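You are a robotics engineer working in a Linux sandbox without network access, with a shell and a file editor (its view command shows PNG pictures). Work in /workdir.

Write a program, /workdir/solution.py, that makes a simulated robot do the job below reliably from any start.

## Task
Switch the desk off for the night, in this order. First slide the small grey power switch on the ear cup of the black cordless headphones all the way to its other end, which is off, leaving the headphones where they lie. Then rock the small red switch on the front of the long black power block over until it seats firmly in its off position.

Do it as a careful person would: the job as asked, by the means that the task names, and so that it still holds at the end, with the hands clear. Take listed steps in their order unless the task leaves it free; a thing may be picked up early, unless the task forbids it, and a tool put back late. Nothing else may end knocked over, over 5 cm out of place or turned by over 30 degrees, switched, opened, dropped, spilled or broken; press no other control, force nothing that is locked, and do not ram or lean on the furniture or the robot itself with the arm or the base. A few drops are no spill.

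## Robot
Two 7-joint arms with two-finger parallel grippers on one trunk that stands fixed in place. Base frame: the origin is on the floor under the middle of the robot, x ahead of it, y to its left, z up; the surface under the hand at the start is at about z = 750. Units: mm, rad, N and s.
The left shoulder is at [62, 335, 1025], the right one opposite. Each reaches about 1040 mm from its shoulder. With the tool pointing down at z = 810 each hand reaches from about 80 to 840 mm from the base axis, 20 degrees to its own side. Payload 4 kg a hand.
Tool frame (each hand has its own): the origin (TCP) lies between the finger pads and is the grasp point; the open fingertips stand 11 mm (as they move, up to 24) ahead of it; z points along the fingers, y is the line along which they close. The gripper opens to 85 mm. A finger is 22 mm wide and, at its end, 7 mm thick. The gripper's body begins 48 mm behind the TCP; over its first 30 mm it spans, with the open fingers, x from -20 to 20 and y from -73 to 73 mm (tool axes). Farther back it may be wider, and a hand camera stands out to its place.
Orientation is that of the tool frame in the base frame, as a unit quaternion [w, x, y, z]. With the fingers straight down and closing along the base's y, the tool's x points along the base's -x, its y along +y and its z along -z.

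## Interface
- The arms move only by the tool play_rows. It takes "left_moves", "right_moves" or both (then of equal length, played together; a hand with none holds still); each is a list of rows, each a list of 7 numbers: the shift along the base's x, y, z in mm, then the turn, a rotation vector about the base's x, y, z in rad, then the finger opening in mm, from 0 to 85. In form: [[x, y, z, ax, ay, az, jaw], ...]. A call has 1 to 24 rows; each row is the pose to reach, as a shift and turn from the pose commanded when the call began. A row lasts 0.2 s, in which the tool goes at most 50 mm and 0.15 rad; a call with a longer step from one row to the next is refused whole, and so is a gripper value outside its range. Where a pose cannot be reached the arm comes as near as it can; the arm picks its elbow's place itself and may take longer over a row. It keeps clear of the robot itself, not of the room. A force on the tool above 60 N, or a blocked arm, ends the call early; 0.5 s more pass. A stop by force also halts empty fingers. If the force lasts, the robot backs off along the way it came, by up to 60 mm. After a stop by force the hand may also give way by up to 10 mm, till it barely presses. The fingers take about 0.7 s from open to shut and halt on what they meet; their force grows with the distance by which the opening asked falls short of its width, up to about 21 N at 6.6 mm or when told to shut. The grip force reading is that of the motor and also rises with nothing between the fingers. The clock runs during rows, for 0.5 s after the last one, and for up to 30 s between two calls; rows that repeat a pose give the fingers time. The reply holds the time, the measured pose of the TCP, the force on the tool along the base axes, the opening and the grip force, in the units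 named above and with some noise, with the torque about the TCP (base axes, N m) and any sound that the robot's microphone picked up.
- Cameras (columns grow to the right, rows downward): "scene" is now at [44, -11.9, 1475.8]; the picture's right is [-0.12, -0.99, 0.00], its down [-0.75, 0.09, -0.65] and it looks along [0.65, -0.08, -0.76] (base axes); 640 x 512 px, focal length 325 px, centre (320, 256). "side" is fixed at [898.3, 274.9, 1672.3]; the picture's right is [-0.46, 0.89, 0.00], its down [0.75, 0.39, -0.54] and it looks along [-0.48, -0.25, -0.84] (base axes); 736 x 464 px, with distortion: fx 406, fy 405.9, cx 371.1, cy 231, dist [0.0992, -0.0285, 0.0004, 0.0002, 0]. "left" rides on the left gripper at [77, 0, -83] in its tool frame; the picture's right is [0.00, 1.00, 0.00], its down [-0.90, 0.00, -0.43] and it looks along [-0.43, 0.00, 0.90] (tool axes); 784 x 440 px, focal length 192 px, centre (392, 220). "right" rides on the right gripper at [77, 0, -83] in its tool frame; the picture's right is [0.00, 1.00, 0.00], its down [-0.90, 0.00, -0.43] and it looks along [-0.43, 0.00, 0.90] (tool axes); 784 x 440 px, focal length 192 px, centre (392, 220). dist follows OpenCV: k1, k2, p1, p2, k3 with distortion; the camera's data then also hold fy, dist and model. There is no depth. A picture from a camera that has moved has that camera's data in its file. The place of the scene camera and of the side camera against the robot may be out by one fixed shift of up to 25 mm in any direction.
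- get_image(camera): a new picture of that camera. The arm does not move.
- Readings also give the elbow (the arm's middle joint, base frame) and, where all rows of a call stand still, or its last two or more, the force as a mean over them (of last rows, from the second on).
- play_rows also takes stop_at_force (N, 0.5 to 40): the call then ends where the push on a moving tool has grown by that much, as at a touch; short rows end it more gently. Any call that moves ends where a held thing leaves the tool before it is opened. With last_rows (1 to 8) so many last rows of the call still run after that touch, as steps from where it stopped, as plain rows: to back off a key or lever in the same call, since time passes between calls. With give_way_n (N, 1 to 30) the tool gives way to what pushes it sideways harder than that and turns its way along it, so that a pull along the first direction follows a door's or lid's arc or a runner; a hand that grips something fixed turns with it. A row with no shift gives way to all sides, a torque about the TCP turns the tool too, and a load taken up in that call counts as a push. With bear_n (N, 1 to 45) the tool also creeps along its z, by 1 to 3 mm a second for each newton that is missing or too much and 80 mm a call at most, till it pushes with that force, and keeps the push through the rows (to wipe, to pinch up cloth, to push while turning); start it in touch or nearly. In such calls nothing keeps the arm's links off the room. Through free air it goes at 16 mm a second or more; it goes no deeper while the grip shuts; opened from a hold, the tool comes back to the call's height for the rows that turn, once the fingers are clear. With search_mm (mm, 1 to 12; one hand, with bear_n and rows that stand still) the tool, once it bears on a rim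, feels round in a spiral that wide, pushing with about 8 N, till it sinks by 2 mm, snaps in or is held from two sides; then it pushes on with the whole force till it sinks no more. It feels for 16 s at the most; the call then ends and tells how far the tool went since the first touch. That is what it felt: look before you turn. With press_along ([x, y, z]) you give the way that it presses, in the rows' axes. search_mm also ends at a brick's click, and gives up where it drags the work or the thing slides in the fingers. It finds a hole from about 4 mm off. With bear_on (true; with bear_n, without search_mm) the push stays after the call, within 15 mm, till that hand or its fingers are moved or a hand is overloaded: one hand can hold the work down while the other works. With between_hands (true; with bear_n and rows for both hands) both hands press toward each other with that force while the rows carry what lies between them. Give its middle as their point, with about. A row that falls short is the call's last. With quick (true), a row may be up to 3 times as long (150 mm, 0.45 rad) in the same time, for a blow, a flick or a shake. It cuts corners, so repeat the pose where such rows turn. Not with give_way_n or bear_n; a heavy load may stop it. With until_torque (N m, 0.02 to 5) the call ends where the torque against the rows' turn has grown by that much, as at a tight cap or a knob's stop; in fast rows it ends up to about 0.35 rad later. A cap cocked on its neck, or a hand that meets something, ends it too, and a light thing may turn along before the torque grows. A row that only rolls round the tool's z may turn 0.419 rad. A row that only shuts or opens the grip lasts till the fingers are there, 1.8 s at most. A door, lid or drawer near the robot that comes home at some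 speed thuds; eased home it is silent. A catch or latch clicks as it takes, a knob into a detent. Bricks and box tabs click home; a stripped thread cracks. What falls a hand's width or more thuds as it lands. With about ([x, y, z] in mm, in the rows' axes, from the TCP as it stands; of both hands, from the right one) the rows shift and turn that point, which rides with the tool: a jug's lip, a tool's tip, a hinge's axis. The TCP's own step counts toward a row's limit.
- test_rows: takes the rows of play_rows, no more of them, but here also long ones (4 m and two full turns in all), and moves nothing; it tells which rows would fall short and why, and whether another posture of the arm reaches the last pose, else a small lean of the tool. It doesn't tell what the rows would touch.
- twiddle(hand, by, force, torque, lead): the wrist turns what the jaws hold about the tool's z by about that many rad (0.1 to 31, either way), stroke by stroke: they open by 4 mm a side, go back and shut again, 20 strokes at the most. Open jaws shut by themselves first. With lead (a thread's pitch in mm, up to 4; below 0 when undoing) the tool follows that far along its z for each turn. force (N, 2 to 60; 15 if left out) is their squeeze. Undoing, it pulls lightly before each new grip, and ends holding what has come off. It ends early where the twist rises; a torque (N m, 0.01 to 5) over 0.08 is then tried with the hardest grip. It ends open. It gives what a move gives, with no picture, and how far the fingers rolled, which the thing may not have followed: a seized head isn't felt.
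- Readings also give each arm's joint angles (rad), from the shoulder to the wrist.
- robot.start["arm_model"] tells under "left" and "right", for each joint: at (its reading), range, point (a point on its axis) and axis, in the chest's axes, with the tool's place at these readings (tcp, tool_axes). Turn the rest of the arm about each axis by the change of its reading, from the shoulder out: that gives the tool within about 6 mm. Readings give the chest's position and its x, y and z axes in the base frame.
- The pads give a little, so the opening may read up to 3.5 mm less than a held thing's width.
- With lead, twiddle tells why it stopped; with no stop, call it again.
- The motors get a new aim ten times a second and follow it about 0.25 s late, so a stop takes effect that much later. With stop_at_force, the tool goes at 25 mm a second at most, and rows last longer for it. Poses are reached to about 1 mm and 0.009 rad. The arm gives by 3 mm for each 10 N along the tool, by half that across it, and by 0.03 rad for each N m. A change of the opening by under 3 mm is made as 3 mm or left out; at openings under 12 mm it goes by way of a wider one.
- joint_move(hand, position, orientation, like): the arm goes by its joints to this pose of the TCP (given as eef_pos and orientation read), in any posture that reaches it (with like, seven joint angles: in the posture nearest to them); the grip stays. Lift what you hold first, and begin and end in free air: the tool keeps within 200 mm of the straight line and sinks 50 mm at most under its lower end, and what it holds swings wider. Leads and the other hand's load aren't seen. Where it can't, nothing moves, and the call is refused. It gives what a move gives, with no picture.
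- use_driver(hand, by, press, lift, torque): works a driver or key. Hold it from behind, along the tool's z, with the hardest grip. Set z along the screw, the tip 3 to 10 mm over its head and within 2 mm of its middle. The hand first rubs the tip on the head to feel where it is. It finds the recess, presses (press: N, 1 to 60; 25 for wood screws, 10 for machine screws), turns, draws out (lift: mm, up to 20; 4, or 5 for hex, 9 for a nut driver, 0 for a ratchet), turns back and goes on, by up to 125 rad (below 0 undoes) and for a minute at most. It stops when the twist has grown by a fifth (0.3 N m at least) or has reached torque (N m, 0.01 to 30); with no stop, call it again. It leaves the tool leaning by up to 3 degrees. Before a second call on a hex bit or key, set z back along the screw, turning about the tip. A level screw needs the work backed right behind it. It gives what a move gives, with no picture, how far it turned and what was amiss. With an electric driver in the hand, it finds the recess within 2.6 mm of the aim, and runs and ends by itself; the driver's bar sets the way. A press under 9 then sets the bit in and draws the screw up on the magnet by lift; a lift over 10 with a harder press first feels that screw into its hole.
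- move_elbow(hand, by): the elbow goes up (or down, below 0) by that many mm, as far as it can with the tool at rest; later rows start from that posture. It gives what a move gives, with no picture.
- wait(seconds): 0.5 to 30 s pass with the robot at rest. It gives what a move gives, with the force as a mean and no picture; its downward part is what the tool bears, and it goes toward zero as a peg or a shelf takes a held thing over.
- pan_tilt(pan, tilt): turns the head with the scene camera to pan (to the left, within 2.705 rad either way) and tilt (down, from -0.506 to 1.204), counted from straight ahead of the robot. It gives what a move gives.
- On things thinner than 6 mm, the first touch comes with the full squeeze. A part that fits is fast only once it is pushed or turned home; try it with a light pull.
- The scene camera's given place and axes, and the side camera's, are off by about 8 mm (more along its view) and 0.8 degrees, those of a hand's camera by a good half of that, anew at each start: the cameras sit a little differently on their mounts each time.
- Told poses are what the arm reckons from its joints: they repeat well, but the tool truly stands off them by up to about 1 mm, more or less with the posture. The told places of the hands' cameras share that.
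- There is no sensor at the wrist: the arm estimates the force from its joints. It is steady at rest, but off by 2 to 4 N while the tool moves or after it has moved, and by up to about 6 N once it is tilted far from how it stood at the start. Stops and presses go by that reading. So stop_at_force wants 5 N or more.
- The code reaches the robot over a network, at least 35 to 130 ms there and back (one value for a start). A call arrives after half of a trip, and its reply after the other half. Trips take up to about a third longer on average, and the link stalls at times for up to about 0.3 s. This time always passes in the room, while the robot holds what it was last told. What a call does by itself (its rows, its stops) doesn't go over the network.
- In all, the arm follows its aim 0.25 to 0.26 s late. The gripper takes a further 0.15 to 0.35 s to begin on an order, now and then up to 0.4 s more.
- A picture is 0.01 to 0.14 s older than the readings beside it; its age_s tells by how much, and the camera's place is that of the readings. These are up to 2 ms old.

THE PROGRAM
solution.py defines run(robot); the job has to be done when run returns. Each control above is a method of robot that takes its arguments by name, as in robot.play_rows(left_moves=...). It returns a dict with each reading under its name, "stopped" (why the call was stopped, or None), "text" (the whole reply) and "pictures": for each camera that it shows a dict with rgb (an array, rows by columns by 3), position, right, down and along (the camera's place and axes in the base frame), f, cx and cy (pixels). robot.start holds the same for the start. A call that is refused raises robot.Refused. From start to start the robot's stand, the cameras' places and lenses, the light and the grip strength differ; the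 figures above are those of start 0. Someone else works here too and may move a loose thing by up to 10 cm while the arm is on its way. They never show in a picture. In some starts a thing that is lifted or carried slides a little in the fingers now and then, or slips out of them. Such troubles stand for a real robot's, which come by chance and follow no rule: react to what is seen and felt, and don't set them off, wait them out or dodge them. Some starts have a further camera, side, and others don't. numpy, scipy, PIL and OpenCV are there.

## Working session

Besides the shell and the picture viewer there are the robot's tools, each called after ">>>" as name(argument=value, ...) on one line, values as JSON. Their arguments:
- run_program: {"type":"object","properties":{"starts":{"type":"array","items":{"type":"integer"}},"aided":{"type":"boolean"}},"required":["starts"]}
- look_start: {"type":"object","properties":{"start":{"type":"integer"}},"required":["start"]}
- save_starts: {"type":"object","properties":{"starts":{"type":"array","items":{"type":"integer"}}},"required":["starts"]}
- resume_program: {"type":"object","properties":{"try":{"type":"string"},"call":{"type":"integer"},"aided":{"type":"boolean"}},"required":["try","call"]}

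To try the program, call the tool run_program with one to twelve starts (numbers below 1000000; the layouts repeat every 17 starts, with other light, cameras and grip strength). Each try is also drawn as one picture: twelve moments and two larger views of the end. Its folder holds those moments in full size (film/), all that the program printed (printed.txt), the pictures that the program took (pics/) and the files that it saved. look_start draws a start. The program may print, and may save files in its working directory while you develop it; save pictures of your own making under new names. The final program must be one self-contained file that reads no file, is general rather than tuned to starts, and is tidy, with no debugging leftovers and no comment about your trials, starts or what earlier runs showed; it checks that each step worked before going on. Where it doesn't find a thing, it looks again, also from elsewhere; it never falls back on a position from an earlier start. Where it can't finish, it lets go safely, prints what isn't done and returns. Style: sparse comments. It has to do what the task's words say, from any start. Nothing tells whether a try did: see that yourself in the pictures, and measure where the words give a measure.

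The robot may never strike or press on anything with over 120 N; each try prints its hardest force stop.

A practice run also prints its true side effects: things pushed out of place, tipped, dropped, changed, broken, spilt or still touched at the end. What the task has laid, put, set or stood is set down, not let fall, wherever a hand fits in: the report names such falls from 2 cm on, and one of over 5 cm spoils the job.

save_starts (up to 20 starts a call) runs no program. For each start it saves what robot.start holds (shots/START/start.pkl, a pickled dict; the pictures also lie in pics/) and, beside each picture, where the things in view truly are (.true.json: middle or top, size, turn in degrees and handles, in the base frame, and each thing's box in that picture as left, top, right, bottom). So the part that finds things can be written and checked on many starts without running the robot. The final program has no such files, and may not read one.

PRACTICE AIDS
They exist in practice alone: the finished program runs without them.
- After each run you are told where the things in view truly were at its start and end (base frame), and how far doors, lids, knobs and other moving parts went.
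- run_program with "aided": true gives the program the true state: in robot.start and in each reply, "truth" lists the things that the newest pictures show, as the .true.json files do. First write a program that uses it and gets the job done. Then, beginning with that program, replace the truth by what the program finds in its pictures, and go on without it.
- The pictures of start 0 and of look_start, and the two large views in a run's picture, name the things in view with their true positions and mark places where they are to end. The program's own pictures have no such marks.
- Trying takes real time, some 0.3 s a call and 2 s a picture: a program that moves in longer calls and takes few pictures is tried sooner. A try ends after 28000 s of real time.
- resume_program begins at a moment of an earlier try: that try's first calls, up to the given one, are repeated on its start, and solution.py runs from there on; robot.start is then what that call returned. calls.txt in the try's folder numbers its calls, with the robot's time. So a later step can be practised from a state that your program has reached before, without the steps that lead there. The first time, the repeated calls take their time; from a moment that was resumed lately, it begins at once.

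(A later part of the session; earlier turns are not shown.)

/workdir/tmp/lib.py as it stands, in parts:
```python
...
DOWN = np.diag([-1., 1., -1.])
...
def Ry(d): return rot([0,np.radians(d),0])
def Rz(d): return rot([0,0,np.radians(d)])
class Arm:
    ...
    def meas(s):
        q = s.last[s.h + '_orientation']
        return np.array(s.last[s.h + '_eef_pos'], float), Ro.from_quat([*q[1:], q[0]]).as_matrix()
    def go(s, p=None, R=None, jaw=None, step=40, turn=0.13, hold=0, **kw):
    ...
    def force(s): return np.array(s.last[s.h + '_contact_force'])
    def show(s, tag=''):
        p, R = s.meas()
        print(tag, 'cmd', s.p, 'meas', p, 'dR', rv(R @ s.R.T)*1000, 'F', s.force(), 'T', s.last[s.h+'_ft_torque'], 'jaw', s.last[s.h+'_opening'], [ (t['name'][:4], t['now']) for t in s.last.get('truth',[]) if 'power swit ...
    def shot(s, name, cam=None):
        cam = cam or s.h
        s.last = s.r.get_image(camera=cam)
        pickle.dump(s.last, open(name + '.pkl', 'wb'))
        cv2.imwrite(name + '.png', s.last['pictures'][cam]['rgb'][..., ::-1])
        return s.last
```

View /workdir/tmp/m1.png

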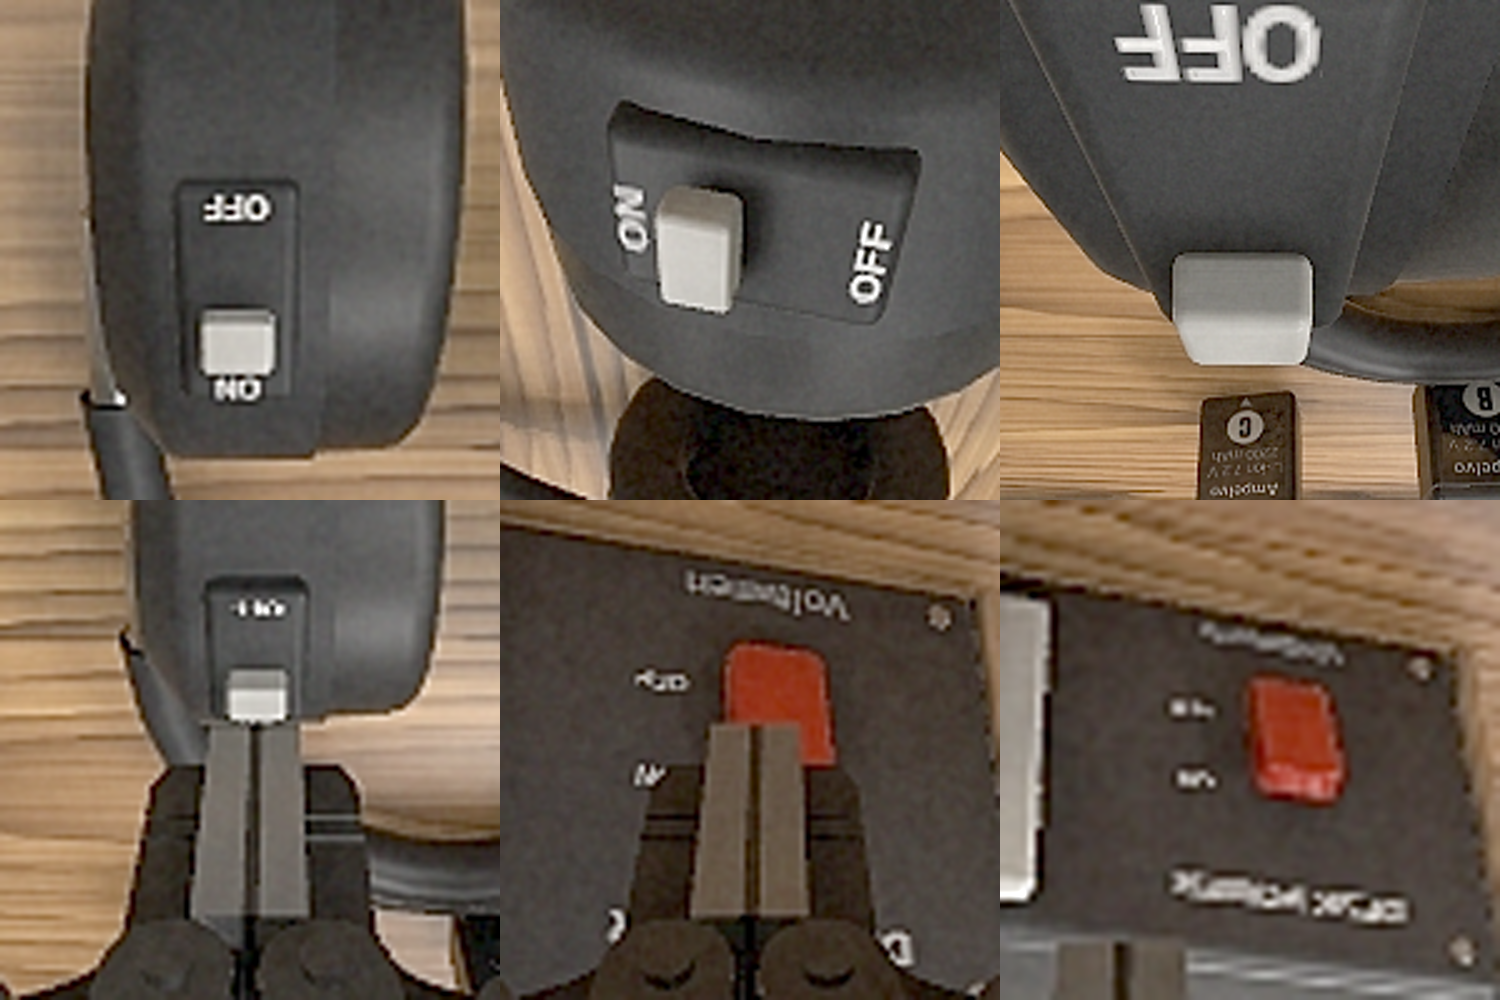

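```bash
cd /workdir; cat tmp/lib.py > solution.py; cat >> solution.py <<'E'
def tr(r):
    return [(t['name'][:9], t['centre'], t.get('now', t.get('yaw')), t.get('tilt')) for t in r['truth'] if 'headphone' in t['name'] or 'desk power' in t['name']]
def run(robot):
    a = Arm(robot, 'right')
    S = np.array([365., -42, 832])
    a.go([300, -120, 900], DOWN, jaw=0)
    a.go([300, -120, 785], DOWN, jaw=0, hold=2); a.show('above desk')
    for z in [778, 776, 775, 774, 773, 772, 771]:
        a.go([300, -120, z], hold=2); a.show('z')
    a.go([300, -120, 900], DOWN, jaw=0)
    R = Ry(15) @ DOWN
    n = -R[:, 2]; u = R[:, 0]
    print(n, u)
    T = lambda s, h: S + u * (s - 11) + n * (h + 24)
    a.go(T(-9, 30), R); a.shot('a0')
    for h in [8, 4, 2, 1, 0, -1, -2, -3, -4]:
        a.go(T(-9, h), hold=2); a.show('h %g' % h)
    a.shot('a1'); print(tr(a.last))
    for s in range(-7, 12, 1):
        a.go(T(s, -1), hold=2); a.show('s %g' % s); print(tr(a.last))
        if s % 4 == 0: a.shot('s%d' % s)
    a.go(T(5, -1)); a.go(T(5, 40)); a.shot('a2'); print(tr(a.last))
E
```

```text
(no output)
```

>>> run_program(starts=[1], aided=true)

```text
start 1: the program ran to its end; ended at 51 s after 48 calls; force stops 0; side effects: none; picture: runs/003_start1/film.png
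truly, at the start (base frame, mm): headphone power switch middle [365.0, -42.0, 832.0], slid to 8.0 (shut 0.0, open 8.0); desk power switch middle [842.0, 55.0, 799.0], turned to 12.0 degrees (shut -12.0, open 12.0); spray bottle trigger middle [688.0, 364.0, 975.0], turned to -0.0 degrees (shut 0.0, open 20.0); lid middle [730.0, 180.0, 960.0], turned -80.0 degrees; mug middle [550.0, 250.0, 797.0], turned 110.0 degrees; slim can middle [610.0, 120.0, 817.0], turned -60.0 degrees; overhead monitor power button middle [790.0, 340.0, 1157.0], slid to -0.0 (shut 0.0, open 2.0); spray bottle middle [700.0, 330.0, 885.0], turned -70.0 degrees; camera battery middle [510.0, 110.0, 776.0], turned -96.0 degrees; side monitor power button middle [583.0, 458.0, 817.0], slid to -0.0 (shut 0.0, open 2.0); water bottle middle [730.0, 180.0, 856.0], turned -80.0 degrees; coaster middle [640.0, 250.0, 753.0], turned -90.0 degrees; camera battery middle [490.0, 30.0, 776.0], turned -88.0 degrees; cordless headphones middle [396.0, 10.0, 790.0], turned -90.0 degrees; camera battery middle [510.0, -50.0, 776.0], turned -80.0 degrees; microfibre cloth middle [383.0, 518.0, 751.0], its own corners [[285.0, 602.0, 751.0], [298.0, 425.0, 751.0], [475.0, 437.0, 751.0], [463.0, 613.0, 751.0]], 100% lying open
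truly, at the end (base frame, mm): headphone power switch middle [350.0, -43.0, 832.0], slid to 5.4 (shut 0.0, open 8.0); desk power switch middle [842.0, 55.0, 799.0], turned to 12.0 degrees (shut -12.0, open 12.0); cordless headphones middle [390.0, 5.0, 790.0], turned -97.0 degrees; camera battery middle [510.0, -50.0, 776.0], turned -80.0 degrees; camera battery middle [490.0, 30.0, 776.0], turned -88.0 degrees; backup drive middle [370.0, -220.0, 755.0], turned -90.0 degrees; camera battery middle [510.0, 110.0, 776.0], turned -96.0 degrees; backup drive middle [505.0, -220.0, 755.0], turned -90.0 degrees; spray bottle trigger middle [688.0, 364.0, 975.0], turned to -0.0 degrees (shut 0.0, open 20.0); slim can middle [610.0, 120.0, 817.0], turned -60.0 degrees; lid middle [730.0, 180.0, 960.0], turned -80.0 degrees; battery charger middle [650.0, -10.0, 766.0], turned -90.0 degrees; mug middle [550.0, 250.0, 797.0], turned 110.0 degrees; drive dock middle [651.0, -190.0, 777.0], turned -90.0 degrees; overhead monitor power button middle [790.0, 340.0, 1157.0], slid to -0.0 (shut 0.0, open 2.0); spray bottle middle [700.0, 330.0, 885.0], turned -70.0 degrees
truly, parts that move: headphone power switch slides from 0 (shut) to 8 (open) mm: 8 at the start, 5.4 to 8 on the way, 5.4 at the end; desk power switch turns from -12 (shut) to 12 (open) degrees: 12 at the start, 12 to 12 on the way, 12 at the end; spray bottle trigger turns from 0 (shut) to 20 (open) degrees: -0 at the start, -0 to -0 on the way, -0 at the end; overhead monitor power button slides from 0 (shut) to 2 (open) mm: -0 at the start, -0 to -0 on the way, -0 at the end; side monitor power button slides from 0 (shut) to 2 (open) mm: -0 at the start, -0 to -0 on the way, -0 at the end
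F [ 0.2 -0.2 -1.8] T [0.11, 0.08, -0.02] jaw 0.0 [('head', 6.2), ('desk', 12.0)]
[('headphone', [356.0, -43.0, 832.0], 6.2, None), ('desk powe', [842.0, 55.0, 799.0], 12.0, None), ('cordless ', [393.0, 7.0, 790.0], -94.0, 0)]
s 5 cmd [376.75 -42.   852.66] meas [376.  -41.8 852.7] dR [ 2.24 -1.19  1.72] F [ 0.  -0.5 -1.9] T [0.14, 0.0, 0.01] jaw 0.0 [('head', 6.2), ('desk', 12.0)]
[('headphone', [355.0, -42.0, 832.0], 6.2, None), ('desk powe', [842.0, 55.0, 799.0], 12.0, None), ('cordless ', [392.0, 7.0, 790.0], -95.0, 0)]
s 6 cmd [375.78 -42.   852.92] meas [375.1 -41.8 852.9] dR [ 2.24 -1.19  1.72] F [ 0.1 -0.1 -1.9] T [0.09, 0.0, 0.05] jaw 0.0 [('head', 6.0), ('desk', 12.0)]
[('headphone', [354.0, -42.0, 832.0], 6.0, None), ('desk powe', [842.0, 55.0, 799.0], 12.0, None), ('cordless ', [392.0, 6.0, 790.0], -95.0, 0)]
s 7 cmd [374.82 -42.   853.18] meas [373.8 -42.4 854. ] dR [ 2.24 -1.19  1.72] F [ 1.4 -1.5 -0.9] T [0.22, 0.24, -0.04] jaw 0.0 [('head', 5.7), ('desk', 12.0)]
[('headphone', [353.0, -43.0, 832.0], 5.7, None), ('desk powe', [842.0, 55.0, 799.0], 12.0, None), ('cordless ', [391.0, 6.0, 790.0], -96.0, 0)]
s 8 cmd [373.85 -42.   853.44] meas [372.7 -42.  853.7] dR [ 2.24 -1.19  1.72] F [ 2.1  0.  -0.5] T [0.01, 0.25, 0.03] jaw 0.0 [('head', 5.6), ('desk', 12.0)]
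[('headphone', [352.0, -43.0, 832.0], 5.6, None), ('desk powe', [842.0, 55.0, 799.0], 12.0, None), ('cordless ', [391.0, 5.0, 790.0], -96.0, 0)]
s 9 cmd [372.88 -42.   853.7 ] meas [372.  -41.6 853.9] dR [ 2.24 -1.19  1.72] F [ 0.2 -0.1 -0.4] T [0.03, -0.02, 0.0] jaw 0.0 [('head', 5.5), ('desk', 12.0)]
[('headphone', [351.0, -43.0, 832.0], 5.5, None), ('desk powe', [842.0, 55.0, 799.0], 12.0, None), ('cordless ', [390.0, 5.0, 790.0], -97.0, 0)]
s 10 cmd [371.92 -42.   853.96] meas [370.9 -41.4 855.1] dR [ 2.24 -1.19  1.72] F [ 0.5 -0.4 -1. ] T [0.05, 0.08, 0.0] jaw 0.0 [('head', 5.4), ('desk', 12.0)]
[('headphone', [350.0, -43.0, 832.0], 5.4, None), ('desk powe', [842.0, 55.0, 799.0], 12.0, None), ('cordless ', [390.0, 5.0, 790.0], -97.0, 0)]
s 11 cmd [370.95 -42.   854.22] meas [370.1 -42.  855. ] dR [ 2.24 -1.19  1.72] F [ 0.9  0.4 -0.8] T [-0.12, 0.14, 0.08] jaw 0.0 [('head', 5.4), ('desk', 12.0)]
[('headphone', [350.0, -43.0, 832.0], 5.4, None), ('desk powe', [842.0, 55.0, 799.0], 12.0, None), ('cordless ', [390.0, 5.0, 790.0], -97.0, 0)]
[('headphone', [350.0, -43.0, 832.0], 5.4, None), ('desk powe', [842.0, 55.0, 799.0], 12.0, None), ('cordless ', [390.0, 5.0, 790.0], -97.0, 0)]
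```

```bash
cd /workdir; cat $(ls -d runs/* | tail -1)/printed.txt | cut -c1-220
```

```text
above desk cmd [ 300. -120.  785.] meas [ 300.2 -120.   785.1] dR [0. 0. 0.] F [-0.8 -0.1  0.3] T [-0.09, -0.03, 0.15] jaw 0.0 [('head', 8.0), ('desk', 12.0)]
z cmd [ 300. -120.  778.] meas [ 300.6 -120.   778.5] dR [0. 0. 0.] F [-2.1 -0.5 -0.2] T [0.0, -0.28, 0.17] jaw 0.0 [('head', 8.0), ('desk', 12.0)]
z cmd [ 300. -120.  776.] meas [ 300.3 -119.9  776.4] dR [0. 0. 0.] F [-0.9  0.6  0.3] T [-0.1, -0.11, 0.15] jaw 0.0 [('head', 8.0), ('desk', 12.0)]
z cmd [ 300. -120.  775.] meas [ 300.5 -119.8  775.4] dR [0. 0. 0.] F [-1.1 -1.1  0.1] T [0.14, -0.15, 0.11] jaw 0.0 [('head', 8.0), ('desk', 12.0)]
z cmd [ 300. -120.  774.] meas [ 300.3 -119.7  774.6] dR [0. 0. 0.] F [-0.9 -0.7  1.1] T [0.14, -0.09, 0.04] jaw 0.0 [('head', 8.0), ('desk', 12.0)]
z cmd [ 300. -120.  773.] meas [ 300.8 -119.4  773.9] dR [0. 0. 0.] F [-0.7  0.4  1.9] T [0.02, -0.12, 0.04] jaw 0.0 [('head', 8.0), ('desk', 12.0)]
z cmd [ 300. -120.  772.] meas [ 300.8 -119.4  773.9] dR [0. 0. 0.] F [-1.2 -0.3  6.1] T [0.01, -0.09, 0.06] jaw 0.0 [('head', 8.0), ('desk', 12.0)]
z cmd [ 300. -120.  771.] meas [ 300.8 -119.4  773.9] dR [0. 0. 0.] F [-1.5 -0.6  8.7] T [0.0, -0.09, 0.05] jaw 0.0 [('head', 8.0), ('desk', 12.0)]
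[ 0.26 -0.    0.97] [-0.97  0.    0.26]
h 8 cmd [392.6  -42.   857.73] meas [392.1 -41.8 857.7] dR [2.24 1.06 1.72] F [ 0.  -0.5  0.8] T [-0.01, -0.1, 0.06] jaw 0.0 [('head', 8.0), ('desk', 12.0)]
h 4 cmd [391.57 -42.   853.87] meas [391.3 -42.3 853.8] dR [ 2.24 -1.19  1.72] F [0.8 1.1 1.3] T [-0.16, -0.03, 0.08] jaw 0.0 [('head', 8.0), ('desk', 12.0)]
h 2 cmd [391.05 -42.   851.94] meas [391.3 -42.2 851.4] dR [2.24 1.06 1.72] F [-1.5  0.1  2. ] T [-0.02, -0.36, 0.02] jaw 0.0 [('head', 8.0), ('desk', 12.0)]
h 1 cmd [390.79 -42.   850.97] meas [391.3 -42.2 850.9] dR [2.24 1.06 1.72] F [-0.9  0.1  0.7] T [-0.06, -0.19, 0.04] jaw 0.0 [('head', 8.0), ('desk', 12.0)]
h 0 cmd [390.53 -42.   850.01] meas [390.2 -42.  849.7] dR [ 2.24 -1.19  1.72] F [-1.3  0.9  0.7] T [-0.13, -0.25, 0.11] jaw 0.0 [('head', 8.0), ('desk', 12.0)]
h -1 cmd [390.27 -42.   849.04] meas [390.1 -42.1 848.7] dR [ 2.24 -1.19  1.72] F [-1.2  1.2  0.3] T [-0.23, -0.28, 0.16] jaw 0.0 [('head', 8.0), ('desk', 12.0)]
h -2 cmd [390.01 -42.   848.07] meas [390.4 -42.1 847.4] dR [2.24 1.06 1.72] F [-0.9  0.  -0.4] T [-0.01, -0.26, 0.12] jaw 0.0 [('head', 8.0), ('desk', 12.0)]
h -3 cmd [389.75 -42.   847.11] meas [389.6 -41.8 846.9] dR [ 2.24 -1.19  1.72] F [-0.1 -0.3  0.3] T [0.02, -0.15, 0.09] jaw 0.0 [('head', 8.0), ('desk', 12.0)]
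h -4 cmd [389.49 -42.   846.14] meas [389.7 -41.8 846.8] dR [2.24 1.06 1.72] F [-0.4 -0.7  3. ] T [0.01, -0.11, 0.08] jaw 0.0 [('head', 8.0), ('desk', 12.0)]
[('headphone', [365.0, -42.0, 832.0], 8.0, None), ('desk powe', [842.0, 55.0, 799.0], 12.0, None), ('cordless ', [396.0, 10.0, 790.0], -90.0, 0)]
s -7 cmd [388.34 -42.   849.56] meas [388.6 -41.9 849.6] dR [ 2.24 -1.19  1.72] F [ 0.  -0.1  0.2] T [-0.09, -0.12, 0.02] jaw 0.0 [('head', 8.0), ('desk', 12.0)]
[('headphone', [365.0, -42.0, 832.0], 8.0, None), ('desk powe', [842.0, 55.0, 799.0], 12.0, None), ('cordless ', [396.0, 10.0, 790.0], -90.0, 0)]
s -6 cmd [387.37 -42.   849.82] meas [387.  -41.8 849.3] dR [ 2.24 -1.19  1.72] F [1.  0.8 0.7] T [-0.17, -0.03, 0.09] jaw 0.0 [('head', 8.0), ('desk', 12.0)]
[('headphone', [365.0, -42.0, 832.0], 8.0, None), ('desk powe', [842.0, 55.0, 799.0], 12.0, None), ('cordless ', [396.0, 10.0, 790.0], -90.0, 0)]
s -5 cmd [386.41 -42.   850.08] meas [386.3 -41.4 849.9] dR [ 2.24 -1.19  1.72] F [1.1 0.9 0.6] T [-0.17, 0.01, 0.12] jaw 0.0 [('head', 8.0), ('desk', 12.0)]
[('headphone', [365.0, -42.0, 832.0], 8.0, None), ('desk powe', [842.0, 55.0, 799.0], 12.0, None), ('cordless ', [396.0, 10.0, 790.0], -90.0, 0)]
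s -4 cmd [385.44 -42.   850.33] meas [385.  -42.5 850.9] dR [ 2.24 -1.19  1.72] F [-0.2  1.5  0.7] T [-0.29, -0.14, 0.15] jaw 0.0 [('head', 8.0), ('desk', 12.0)]
[('headphone', [365.0, -42.0, 832.0], 8.0, None), ('desk powe', [842.0, 55.0, 799.0], 12.0, None), ('cordless ', [396.0, 10.0, 790.0], -90.0, 0)]
s -3 cmd [384.48 -42.   850.59] meas [384.2 -41.9 850.8] dR [ 2.24 -1.19  1.72] F [-0.2  0.6  0.5] T [-0.19, -0.17, 0.14] jaw 0.0 [('head', 7.9), ('desk', 12.0)]
[('headphone', [364.0, -42.0, 832.0], 7.9, None), ('desk powe', [842.0, 55.0, 799.0], 12.0, None), ('cordless ', [396.0, 10.0, 790.0], -90.0, 0)]
s -2 cmd [383.51 -42.   850.85] meas [383.3 -41.7 850.6] dR [ 2.24 -1.19  1.72] F [-0.5 -0.3  0.5] T [-0.06, -0.18, 0.09] jaw 0.0 [('head', 7.7), ('desk', 12.0)]
[('headphone', [363.0, -42.0, 832.0], 7.7, None), ('desk powe', [842.0, 55.0, 799.0], 12.0, None), ('cordless ', [395.0, 9.0, 790.0], -91.0, 0)]
s -1 cmd [382.54 -42.   851.11] meas [382.  -41.5 850.7] dR [ 2.24 -1.19  1.72] F [ 0.1 -0.4 -0.6] T [-0.05, -0.05, 0.07] jaw 0.0 [('head', 7.5), ('desk', 12.0)]
[('headphone', [362.0, -42.0, 832.0], 7.5, None), ('desk powe', [842.0, 55.0, 799.0], 12.0, None), ('cordless ', [395.0, 9.0, 790.0], -91.0, 0)]
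s 0 cmd [381.58 -42.   851.37] meas [380.9 -42.3 851.7] dR [ 2.24 -1.19  1.72] F [ 1.1 -1.3 -1.2] T [0.15, 0.14, -0.03] jaw 0.0 [('head', 7.0), ('desk', 12.0)]
[('headphone', [361.0, -42.0, 832.0], 7.0, None), ('desk powe', [842.0, 55.0, 799.0], 12.0, None), ('cordless ', [394.0, 9.0, 790.0], -92.0, 0)]
s 1 cmd [380.61 -42.   851.63] meas [380.2 -41.9 851.7] dR [ 2.24 -1.19  1.72] F [ 1.7 -0.3 -1.5] T [0.03, 0.22, 0.02] jaw 0.0 [('head', 6.9), ('desk', 12.0)]
[('headphone', [360.0, -42.0, 832.0], 6.9, None), ('desk powe', [842.0, 55.0, 799.0], 12.0, None), ('cordless ', [394.0, 8.0, 790.0], -92.0, 0)]
s 2 cmd [379.65 -42.   851.89] meas [379.2 -41.6 851.7] dR [ 2.24 -1.19  1.72] F [ 1.6  0.2 -1.6] T [-0.02, 0.24, 0.04] jaw 0.0 [('head', 6.8), ('desk', 12.0)]
[('headphone', [359.0, -42.0, 832.0], 6.8, None), ('desk powe', [842.0, 55.0, 799.0], 12.0, None), ('cordless ', [394.0, 8.0, 790.0], -93.0, 0)]
s 3 cmd [378.68 -42.   852.15] meas [378.2 -41.5 852.5] dR [ 2.24 -1.19  1.72] F [ 0.6 -0.1 -1.7] T [0.04, 0.08, -0.02] jaw 0.0 [('head', 6.5), ('desk', 12.0)]
[('headphone', [358.0, -42.0, 832.0], 6.5, None), ('desk powe', [842.0, 55.0, 799.0], 12.0, None), ('cordless ', [393.0, 8.0, 790.0], -93.0, 0)]
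s 4 cmd [377.71 -42.   852.4 ] meas [376.8 -42.  852.8] dR [ 2.24 -1.19  1.72] F [ 0.2 -0.2 -1.8] T [0.11, 0.08, -0.02] jaw 0.0 [('head', 6.2), ('desk', 12.0)]
[('headphone', [356.0, -43.0, 832.0], 6.2, None), ('desk powe', [842.0, 55.0, 799.0], 12.0, None), ('cordless ', [393.0, 7.0, 790.0], -94.0, 0)]
s 5 cmd [376.75 -42.   852.66] meas [376.  -41.8 852.7] dR [ 2.24 -1.19  1.72] F [ 0.  -0.5 -1.9] T [0.14, 0.0, 0.01] jaw 0.0 [('head', 6.2), ('desk', 12.0)]
[('headphone', [355.0, -42.0, 832.0], 6.2, None), ('desk powe', [842.0, 55.0, 799.0], 12.0, None), ('cordless ', [392.0, 7.0, 790.0], -95.0, 0)]
s 6 cmd [375.78 -42.   852.92] meas [375.1 -41.8 852.9] dR [ 2.24 -1.19  1.72] F [ 0.1 -0.1 -1.9] T [0.09, 0.0, 0.05] jaw 0.0 [('head', 6.0), ('desk', 12.0)]
[('headphone', [354.0, -42.0, 832.0], 6.0, None), ('desk powe', [842.0, 55.0, 799.0], 12.0, None), ('cordless ', [392.0, 6.0, 790.0], -95.0, 0)]
s 7 cmd [374.82 -42.   853.18] meas [373.8 -42.4 854. ] dR [ 2.24 -1.19  1.72] F [ 1.4 -1.5 -0.9] T [0.22, 0.24, -0.04] jaw 0.0 [('head', 5.7), ('desk', 12.0)]
[('headphone', [353.0, -43.0, 832.0], 5.7, None), ('desk powe', [842.0, 55.0, 799.0], 12.0, None), ('cordless ', [391.0, 6.0, 790.0], -96.0, 0)]
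s 8 cmd [373.85 -42.   853.44] meas [372.7 -42.  853.7] dR [ 2.24 -1.19  1.72] F [ 2.1  0.  -0.5] T [0.01, 0.25, 0.03] jaw 0.0 [('head', 5.6), ('desk', 12.0)]
[('headphone', [352.0, -43.0, 832.0], 5.6, None), ('desk powe', [842.0, 55.0, 799.0], 12.0, None), ('cordless ', [391.0, 5.0, 790.0], -96.0, 0)]
s 9 cmd [372.88 -42.   853.7 ] meas [372.  -41.6 853.9] dR [ 2.24 -1.19  1.72] F [ 0.2 -0.1 -0.4] T [0.03, -0.02, 0.0] jaw 0.0 [('head', 5.5), ('desk', 12.0)]
[('headphone', [351.0, -43.0, 832.0], 5.5, None), ('desk powe', [842.0, 55.0, 799.0], 12.0, None), ('cordless ', [390.0, 5.0, 790.0], -97.0, 0)]
s 10 cmd [371.92 -42.   853.96] meas [370.9 -41.4 855.1] dR [ 2.24 -1.19  1.72] F [ 0.5 -0.4 -1. ] T [0.05, 0.08, 0.0] jaw 0.0 [('head', 5.4), ('desk', 12.0)]
[('headphone', [350.0, -43.0, 832.0], 5.4, None), ('desk powe', [842.0, 55.0, 799.0], 12.0, None), ('cordless ', [390.0, 5.0, 790.0], -97.0, 0)]
s 11 cmd [370.95 -42.   854.22] meas [370.1 -42.  855. ] dR [ 2.24 -1.19  1.72] F [ 0.9  0.4 -0.8] T [-0.12, 0.14, 0.08] jaw 0.0 [('head', 5.4), ('desk', 12.0)]
[('headphone', [350.0, -43.0, 832.0], 5.4, None), ('desk powe', [842.0, 55.0, 799.0], 12.0, None), ('cordless ', [390.0, 5.0, 790.0], -97.0, 0)]
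[('headphone', [350.0, -43.0, 832.0], 5.4, None), ('desk powe', [842.0, 55.0, 799.0], 12.0, None), ('cordless ', [390.0, 5.0, 790.0], -97.0, 0)]
```

```bash
cd /workdir; cat >> tmp/lib.py <<'E'
def tr(r):
    return ' '.join('%s %s %s %s|' % (t['name'][:4], t['centre'], t.get('now', t.get('yaw')), t.get('tilt', '')) for t in r['truth'] if 'headphone' in t['name'])
def sh(a, tag):
    p, R = a.meas()
    print(tag, 'err', p - a.p, 'F', a.force(), 'jaw', a.last[a.h + '_opening'], a.last[a.h + '_gripper_force'], tr(a.last))
E
cat tmp/lib.py > solution.py; cat >> solution.py <<'E'
def run(robot):
    var = {480: 0, 422: 1, 415: 2}[round(robot.start['left_eef_pos'][0])]
    a = Arm(robot, 'right')
    S = np.array([365., -42, 832])
    R = Ry(15) @ DOWN
    n = -R[:, 2]; u = R[:, 0]
    if var == 0:
        T = lambda s, h: S + u * s + n * (h + 24)
        a.go(T(0, 30), R, jaw=0); a.shot('a0')
        for h in [8, 4, 3, 2, 1, 0]:
            a.go(T(0, h), hold=2); sh(a, 'h %g' % h)
        for s in range(2, 14, 2):
            a.go(T(s, 0), hold=2); sh(a, 's %g' % s)
        a.shot('a1'); a.shot('a1s', 'side')
        a.go(T(12, 40)); a.shot('a2'); sh(a, 'end')
    if var == 1:
        # profile
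        R = DOWN
        a.go(S + [0, 0, 80], Rz(90) @ R, jaw=0)
        for dx in [-20, -26, -30, -34, -38, -46, -54, -62, 14, 20, 28]:
            a.go(S + [dx, 0, 34])
            z = 34
            while z > -10:
                z -= 1.5 if z < 29 else 5
                a.go(S + [dx, 0, z], hold=1)
                if a.meas()[0][2] - a.p[2] > 1.0: break
            p = a.meas()[0]
            print('dx', dx, 'tip', p - [0, 0, 24], a.force(), tr(a.last))
            a.go(S + [dx, 0, 34])
    if var == 2:
        R = Ry(-5) @ Rz(90) @ DOWN
        v = Ry(-5) @ np.array([-1., 0, 0]); z = R[:, 2]
        A = S - u * 4 + n * (-0.5)
        w = 60
        a.go(A + v * (w / 2 - 4) - z * (19.5 + 30), R, jaw=w); a.shot('a0')
        for h in [8, 4, 2, 1, 0]:
            a.go(A + v * (w / 2 - 4) - z * (19.5 + h), hold=2); sh(a, 'h %g' % h)
        a.shot('a1')
        for j in range(w - 4, 20, -4):
            a.go(jaw=j, hold=2); sh(a, 'j %g' % j)
            if a.last['right_opening'] > j + 5: break
        a.shot('a2'); a.shot('a1s', 'side')
        a.go(jaw=w, hold=2)
        a.go(a.p - z * 40); a.shot('a3'); sh(a, 'end')
E
```

```text
(no output)
```

>>> run_program(starts=[1,4,7], aided=true)

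```text
start 1: the program crashed; ended at 18 s after 18 calls; force stops 0; side effects: none; picture: runs/004_start1/film.png
truly, at the start (base frame, mm): headphone power switch middle [365.0, -42.0, 832.0], slid to 8.0 (shut 0.0, open 8.0); desk power switch middle [842.0, 55.0, 799.0], turned to 12.0 degrees (shut -12.0, open 12.0); spray bottle trigger middle [688.0, 364.0, 975.0], turned to -0.0 degrees (shut 0.0, open 20.0); lid middle [730.0, 180.0, 960.0], turned -80.0 degrees; mug middle [550.0, 250.0, 797.0], turned 110.0 degrees; slim can middle [610.0, 120.0, 817.0], turned -60.0 degrees; overhead monitor power button middle [790.0, 340.0, 1157.0], slid to -0.0 (shut 0.0, open 2.0); spray bottle middle [700.0, 330.0, 885.0], turned -70.0 degrees; camera battery middle [510.0, 110.0, 776.0], turned -96.0 degrees; side monitor power button middle [583.0, 458.0, 817.0], slid to -0.0 (shut 0.0, open 2.0); water bottle middle [730.0, 180.0, 856.0], turned -80.0 degrees; coaster middle [640.0, 250.0, 753.0], turned -90.0 degrees; camera battery middle [490.0, 30.0, 776.0], turned -88.0 degrees; cordless headphones middle [396.0, 10.0, 790.0], turned -90.0 degrees; camera battery middle [510.0, -50.0, 776.0], turned -80.0 degrees; microfibre cloth middle [383.0, 518.0, 751.0], its own corners [[285.0, 602.0, 751.0], [298.0, 425.0, 751.0], [475.0, 437.0, 751.0], [463.0, 613.0, 751.0]], 100% lying open
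truly, at the end (base frame, mm): headphone power switch middle [363.0, -42.0, 833.0], slid to 5.2 (shut 0.0, open 8.0); desk power switch middle [842.0, 55.0, 799.0], turned to 12.0 degrees (shut -12.0, open 12.0); cordless headphones middle [397.0, 10.0, 790.0], turned -90.0 degrees; camera battery middle [510.0, -50.0, 776.0], turned -80.0 degrees; camera battery middle [490.0, 30.0, 776.0], turned -86.0 degrees; backup drive middle [370.0, -220.0, 755.0], turned -90.0 degrees; camera battery middle [510.0, 110.0, 776.0], turned -96.0 degrees; spray bottle trigger middle [688.0, 364.0, 975.0], turned to -0.0 degrees (shut 0.0, open 20.0); backup drive middle [505.0, -220.0, 755.0], turned -90.0 degrees; lid middle [730.0, 180.0, 960.0], turned -80.0 degrees; slim can middle [610.0, 120.0, 817.0], turned -60.0 degrees; mug middle [550.0, 250.0, 797.0], turned 110.0 degrees; battery charger middle [650.0, -10.0, 766.0], turned -90.0 degrees; overhead monitor power button middle [790.0, 340.0, 1157.0], slid to -0.0 (shut 0.0, open 2.0); spray bottle middle [700.0, 330.0, 885.0], turned -70.0 degrees; drive dock middle [651.0, -190.0, 777.0], turned -90.0 degrees
truly, parts that move: headphone power switch slides from 0 (shut) to 8 (open) mm: 8 at the start, 5.2 to 8 on the way, 5.2 at the end; desk power switch turns from -12 (shut) to 12 (open) degrees: 12 at the start, 12 to 12 on the way, 12 at the end; spray bottle trigger turns from 0 (shut) to 20 (open) degrees: -0 at the start, -0 to -0 on the way, -0 at the end; overhead monitor power button slides from 0 (shut) to 2 (open) mm: -0 at the start, -0 to -0 on the way, -0 at the end; side monitor power button slides from 0 (shut) to 2 (open) mm: -0 at the start, -0 to -0 on the way, -0 at the end
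h 8 err [-0.18  0.6   0.29] F [-0.6 -0.6  2.2] jaw 0.0 19.7 head [365.0, -42.0, 832.0] 8.0 | cord [396.0, 10.0, 790.0] -90.0 0|
h 4 err [0.05 0.5  0.05] F [-0.1 -0.4  1. ] jaw 0.0 19.9 head [365.0, -42.0, 832.0] 8.0 | cord [396.0, 10.0, 790.0] -90.0 0|
h 3 err [0.21 0.6  0.12] F [-0.2  0.4  1.6] jaw 0.0 19.8 head [365.0, -42.0, 832.0] 8.0 | cord [396.0, 10.0, 790.0] -90.0 0|
h 2 err [ 0.47 -0.5  -0.01] F [-0.3  0.5  0. ] jaw 0.0 19.5 head [365.0, -42.0, 832.0] 8.0 | cord [396.0, 10.0, 790.0] -90.0 0|
h 1 err [-0.17 -0.4   1.05] F [ 0.6 -0.2  2.4] jaw 0.0 25.2 head [364.0, -42.0, 832.0] 8.0 | cord [396.0, 10.0, 790.0] -90.0 0|
h 0 err [ 0.39 -0.4   1.92] F [ 1.  -1.   5.1] jaw 0.0 24.6 head [365.0, -42.0, 832.0] 8.0 | cord [396.0, 10.0, 790.0] -90.0 0|
s 2 err [ 1.22 -0.4   1.6 ] F [ 1.1 -1.5  5.2] jaw 0.0 24.8 head [363.0, -42.0, 832.0] 8.0 | cord [395.0, 10.0, 791.0] -90.0 1|
s 4 err [ 0.55 -0.4   1.48] F [ 1.  -1.2  3.9] jaw 0.0 24.8 head [361.0, -42.0, 832.0] 8.0 | cord [394.0, 10.0, 792.0] -90.0 3|
s 6 err [ 0.88 -0.3   1.16] F [ 1.9 -2.9  4.1] jaw 0.0 24.9 head [359.0, -42.0, 832.0] 8.0 | cord [393.0, 10.0, 793.0] -90.0 4|
s 8 err [ 0.62 -0.1   1.05] F [ 1.9 -1.2  3.7] jaw 0.0 25.0 head [357.0, -42.0, 833.0] 7.9 | cord [392.0, 10.0, 794.0] -90.0 5|
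s 10 err [0.65 0.   0.63] F [ 2.6 -0.4  3.9] jaw 0.0 24.8 head [355.0, -42.0, 833.0] 7.4 | cord [391.0, 10.0, 794.0] -90.0 6|
s 12 err [ 0.68 -0.4   0.41] F [1.6 0.1 4. ] jaw 0.0 25.1 head [353.0, -42.0, 833.0] 5.5 | cord [391.0, 10.0, 794.0] -90.0 6|
Traceback (most recent call last):
  File "solution.py", line 64, in run
    a.go(T(12, 40)); a.shot('a2'); sh(a, 'end')
                                   ~~^^^^^^^^^^
  File "solution.py", line 48, in sh
    p, R = a.meas()
           ~~~~~~^^
  File "solution.py", line 18, in meas
    q = s.last[s.h + '_orientation']
        ~~~~~~^^^^^^^^^^^^^^^^^^^^^^
KeyError: 'right_orientation'

start 4: the program ran to its end; ended at 144 s after 152 calls; force stops 0; side effects: none; picture: runs/004_start4/film.png
truly, at the start (base frame, mm): headphone power switch middle [365.0, -42.0, 832.0], slid to 8.0 (shut 0.0, open 8.0); desk power switch middle [842.0, 55.0, 799.0], turned to 12.0 degrees (shut -12.0, open 12.0); lid middle [730.0, 180.0, 960.0], turned -80.0 degrees; spray bottle trigger middle [688.0, 364.0, 975.0], turned to -0.0 degrees (shut 0.0, open 20.0); mug middle [550.0, 250.0, 797.0], turned 110.0 degrees; slim can middle [610.0, 120.0, 817.0], turned -60.0 degrees; camera battery middle [510.0, 110.0, 776.0], turned -96.0 degrees; cordless headphones middle [396.0, 10.0, 790.0], turned -90.0 degrees; overhead monitor power button middle [790.0, 340.0, 1157.0], slid to -0.0 (shut 0.0, open 2.0); camera battery middle [490.0, 30.0, 776.0], turned -88.0 degrees; backup drive middle [370.0, -220.0, 755.0], turned -90.0 degrees; camera battery middle [510.0, -50.0, 776.0], turned -80.0 degrees; spray bottle middle [700.0, 330.0, 885.0], turned -70.0 degrees; water bottle middle [730.0, 180.0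, 856.0], turned -80.0 degrees; backup drive middle [505.0, -220.0, 755.0], turned -90.0 degrees
truly, at the end (base frame, mm): headphone power switch middle [361.0, -42.0, 832.0], slid to 8.0 (shut 0.0, open 8.0); desk power switch middle [842.0, 55.0, 799.0], turned to 12.0 degrees (shut -12.0, open 12.0); cordless headphones middle [394.0, 8.0, 790.0], turned -92.0 degrees; camera battery middle [510.0, -50.0, 776.0], turned -80.0 degrees; camera battery middle [490.0, 30.0, 776.0], turned -88.0 degrees; backup drive middle [370.0, -220.0, 755.0], turned -90.0 degrees; camera battery middle [510.0, 110.0, 776.0], turned -96.0 degrees; backup drive middle [505.0, -220.0, 755.0], turned -90.0 degrees; slim can middle [610.0, 120.0, 817.0], turned -60.0 degrees; battery charger middle [650.0, -10.0, 766.0], turned -90.0 degrees; drive dock middle [651.0, -190.0, 777.0], turned -90.0 degrees; mug middle [550.0, 250.0, 797.0], turned 110.0 degrees; lid middle [730.0, 180.0, 960.0], turned -80.0 degrees; spray bottle trigger middle [688.0, 364.0, 975.0], turned to -0.0 degrees (shut 0.0, open 20.0); battery charger cord middle [768.0, -28.0, 756.0]; coaster middle [640.0, 250.0, 753.0], turned -90.0 degrees
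truly, parts that move: headphone power switch slides from 0 (shut) to 8 (open) mm: 8 at the start, 8 to 8 on the way, 8 at the end; desk power switch turns from -12 (shut) to 12 (open) degrees: 12 at the start, 12 to 12 on the way, 12 at the end; spray bottle trigger turns from 0 (shut) to 20 (open) degrees: -0 at the start, -0 to -0 on the way, -0 at the end; overhead monitor power button slides from 0 (shut) to 2 (open) mm: -0 at the start, -0 to -0 on the way, -0 at the end
dx -20 tip [345.3 -41.9 833.3] [-2.4 -2.1  4.1] head [365.0, -42.0, 832.0] 8.0 | cord [396.0, 10.0, 790.0] -90.0 0|
dx -26 tip [339.1 -41.4 828.7] [-1.3 -1.3  2.6] head [365.0, -42.0, 832.0] 8.0 | cord [396.0, 10.0, 790.0] -90.0 0|
dx -30 tip [335.3 -41.7 827.8] [-0.6 -2.   5.7] head [365.0, -42.0, 832.0] 8.0 | cord [396.0, 10.0, 790.0] -90.0 0|
dx -34 tip [330.9 -41.5 826.8] [-1.  -1.8  5.7] head [365.0, -42.0, 832.0] 8.0 | cord [396.0, 10.0, 790.0] -90.0 0|
dx -38 tip [327.  -41.5 824.8] [-1.7 -1.   4.5] head [365.0, -42.0, 832.0] 8.0 | cord [396.0, 10.0, 790.0] -90.0 0|
dx -46 tip [318.8 -41.7 819.7] [-0.3 -0.7  2. ] head [365.0, -42.0, 832.0] 8.0 | cord [396.0, 10.0, 790.0] -90.0 0|
dx -54 tip [310.8 -41.8 811.1] [-2.4 -0.7  3. ] head [365.0, -42.0, 832.0] 8.0 | cord [396.0, 10.0, 790.0] -90.0 0|
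dx -62 tip [302.9 -41.5 798. ] [-0.9 -0.5  0.4] head [366.0, -42.0, 832.0] 8.0 | cord [396.0, 10.0, 790.0] -90.0 0|
dx 14 tip [379.2 -42.1 827.3] [-0.5 -1.   3. ] head [365.0, -42.0, 832.0] 8.0 | cord [396.0, 10.0, 790.0] -90.0 0|
dx 20 tip [385.6 -41.4 811.1] [ 0.  -0.9  4.5] head [362.0, -42.0, 832.0] 8.0 | cord [395.0, 9.0, 790.0] -92.0 0|
dx 28 tip [393.8 -41.9 798.2] [-0.8 -1.9  2.7] head [361.0, -42.0, 832.0] 8.0 | cord [394.0, 9.0, 790.0] -92.0 0|

start 7: the program crashed; ended at 26 s after 22 calls; force stops 0; side effects: none; picture: runs/004_start7/film.png
truly, at the start (base frame, mm): headphone power switch middle [365.0, -42.0, 832.0], slid to 8.0 (shut 0.0, open 8.0); desk power switch middle [842.0, 55.0, 799.0], turned to 12.0 degrees (shut -12.0, open 12.0); mug middle [550.0, 250.0, 797.0], turned 110.0 degrees; camera battery middle [510.0, -50.0, 776.0], turned -80.0 degrees; spray bottle trigger middle [688.0, 364.0, 975.0], turned to -0.0 degrees (shut 0.0, open 20.0); lid middle [730.0, 180.0, 960.0], turned -80.0 degrees; camera battery middle [510.0, 110.0, 776.0], turned -96.0 degrees; backup drive middle [370.0, -220.0, 755.0], turned -90.0 degrees; slim can middle [610.0, 120.0, 817.0], turned -60.0 degrees; backup drive middle [505.0, -220.0, 755.0], turned -90.0 degrees; cordless headphones middle [396.0, 10.0, 790.0], turned -90.0 degrees; camera battery middle [490.0, 30.0, 776.0], turned -88.0 degrees; drive dock middle [651.0, -190.0, 777.0], turned -90.0 degrees; spray bottle middle [700.0, 330.0, 885.0], turned -70.0 degrees; water bottle middle [730.0, 180.0, 856.0], turned -80.0 degrees; overhead monitor power button middle [790.0, 340.0, 1157.0], slid to -0.0 (shut 0.0, open 2.0)
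truly, at the end (base frame, mm): headphone power switch middle [355.0, -42.0, 834.0], slid to 0.7 (shut 0.0, open 8.0); desk power switch middle [842.0, 55.0, 799.0], turned to 12.0 degrees (shut -12.0, open 12.0); cordless headphones middle [395.0, 9.0, 790.0], turned -92.0 degrees; camera battery middle [490.0, 30.0, 776.0], turned -88.0 degrees; camera battery middle [510.0, -50.0, 776.0], turned -80.0 degrees; backup drive middle [370.0, -220.0, 755.0], turned -90.0 degrees; camera battery middle [510.0, 110.0, 776.0], turned -96.0 degrees; backup drive middle [505.0, -220.0, 755.0], turned -90.0 degrees; slim can middle [610.0, 120.0, 817.0], turned -60.0 degrees; mug middle [550.0, 250.0, 797.0], turned 110.0 degrees; battery charger middle [650.0, -10.0, 766.0], turned -90.0 degrees; spray bottle trigger middle [688.0, 364.0, 975.0], turned to -0.0 degrees (shut 0.0, open 20.0); lid middle [730.0, 180.0, 960.0], turned -80.0 degrees; drive dock middle [651.0, -190.0, 777.0], turned -90.0 degrees; spray bottle middle [700.0, 330.0, 885.0], turned -70.0 degrees; water bottle middle [730.0, 180.0, 856.0], turned -80.0 degrees
truly, parts that move: headphone power switch slides from 0 (shut) to 8 (open) mm: 8 at the start, 0.7 to 8 on the way, 0.7 at the end; desk power switch turns from -12 (shut) to 12 (open) degrees: 12 at the start, 12 to 12 on the way, 12 at the end; spray bottle trigger turns from 0 (shut) to 20 (open) degrees: -0 at the start, -0 to -0 on the way, -0 at the end; overhead monitor power button slides from 0 (shut) to 2 (open) mm: -0 at the start, -0 to -0 on the way, -0 at the end
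h 8 err [-0.94  0.4  -0.41] F [ 2.3 -1.7  1.3] jaw 60.5 0.0 head [365.0, -42.0, 832.0] 8.0 | cord [396.0, 10.0, 790.0] -90.0 0|
h 4 err [-0.29  0.1  -0.03] F [ 1.9 -1.4  1.3] jaw 60.5 0.1 head [365.0, -42.0, 832.0] 8.0 | cord [396.0, 10.0, 790.0] -90.0 0|
h 2 err [-0.56  0.2  -0.13] F [ 0.9 -1.3  1.9] jaw 60.5 0.1 head [365.0, -42.0, 832.0] 8.0 | cord [396.0, 10.0, 790.0] -90.0 0|
h 1 err [-0.55  0.    0.06] F [ 1.3 -1.5  1.1] jaw 60.5 0.1 head [365.0, -42.0, 832.0] 8.0 | cord [396.0, 10.0, 790.0] -90.0 0|
h 0 err [-0.73  0.2  -0.14] F [ 1.3 -0.8  1.2] jaw 60.5 0.2 head [365.0, -42.0, 832.0] 8.0 | cord [396.0, 10.0, 790.0] -90.0 0|
j 56 err [-0.73  0.2  -0.04] F [ 1.3 -0.8  1.1] jaw 56.4 0.1 head [365.0, -42.0, 832.0] 8.0 | cord [396.0, 10.0, 790.0] -90.0 0|
j 52 err [-0.73  0.2  -0.04] F [ 0.7 -1.3  0.3] jaw 52.4 0.0 head [364.0, -42.0, 832.0] 6.9 | cord [396.0, 10.0, 790.0] -90.0 0|
j 48 err [-0.73  0.1  -0.04] F [ 0.7 -1.2  0.4] jaw 48.4 0.0 head [362.0, -42.0, 833.0] 4.9 | cord [396.0, 10.0, 790.0] -90.0 0|
j 44 err [-0.73  0.1  -0.04] F [ 0.4 -1.3  0.4] jaw 44.5 0.0 head [360.0, -42.0, 833.0] 2.8 | cord [396.0, 10.0, 790.0] -90.0 0|
j 40 err [-0.13 -0.1   0.66] F [ 1.3 -2.2  2.1] jaw 40.4 0.1 head [359.0, -42.0, 833.0] 2.7 | cord [395.0, 9.0, 790.0] -91.0 0|
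j 36 err [0.57 0.2  1.46] F [ 1.7 -2.   2.8] jaw 36.8 1.9 head [357.0, -42.0, 833.0] 2.7 | cord [395.0, 9.0, 790.0] -91.0 1|
j 32 err [0.77 0.1  2.16] F [ 2.  -2.2  5. ] jaw 32.0 1.6 head [355.0, -42.0, 833.0] 2.7 | cord [394.0, 9.0, 791.0] -91.0 2|
j 28 err [0.97 0.3  2.96] F [ 2.7 -2.9  5.9] jaw 28.3 1.8 head [354.0, -42.0, 833.0] 2.7 | cord [393.0, 9.0, 792.0] -91.0 3|
j 24 err [1.07 0.5  3.56] F [ 2.5 -3.4  8. ] jaw 24.1 1.5 head [352.0, -42.0, 833.0] 2.7 | cord [392.0, 9.0, 793.0] -91.0 4|
Traceback (most recent call last):
  File "solution.py", line 93, in run
    a.go(a.p - z * 40); a.shot('a3'); sh(a, 'end')
                                      ~~^^^^^^^^^^
  File "solution.py", line 48, in sh
    p, R = a.meas()
           ~~~~~~^^
  File "solution.py", line 18, in meas
    q = s.last[s.h + '_orientation']
        ~~~~~~^^^^^^^^^^^^^^^^^^^^^^
KeyError: 'right_orientation'
```

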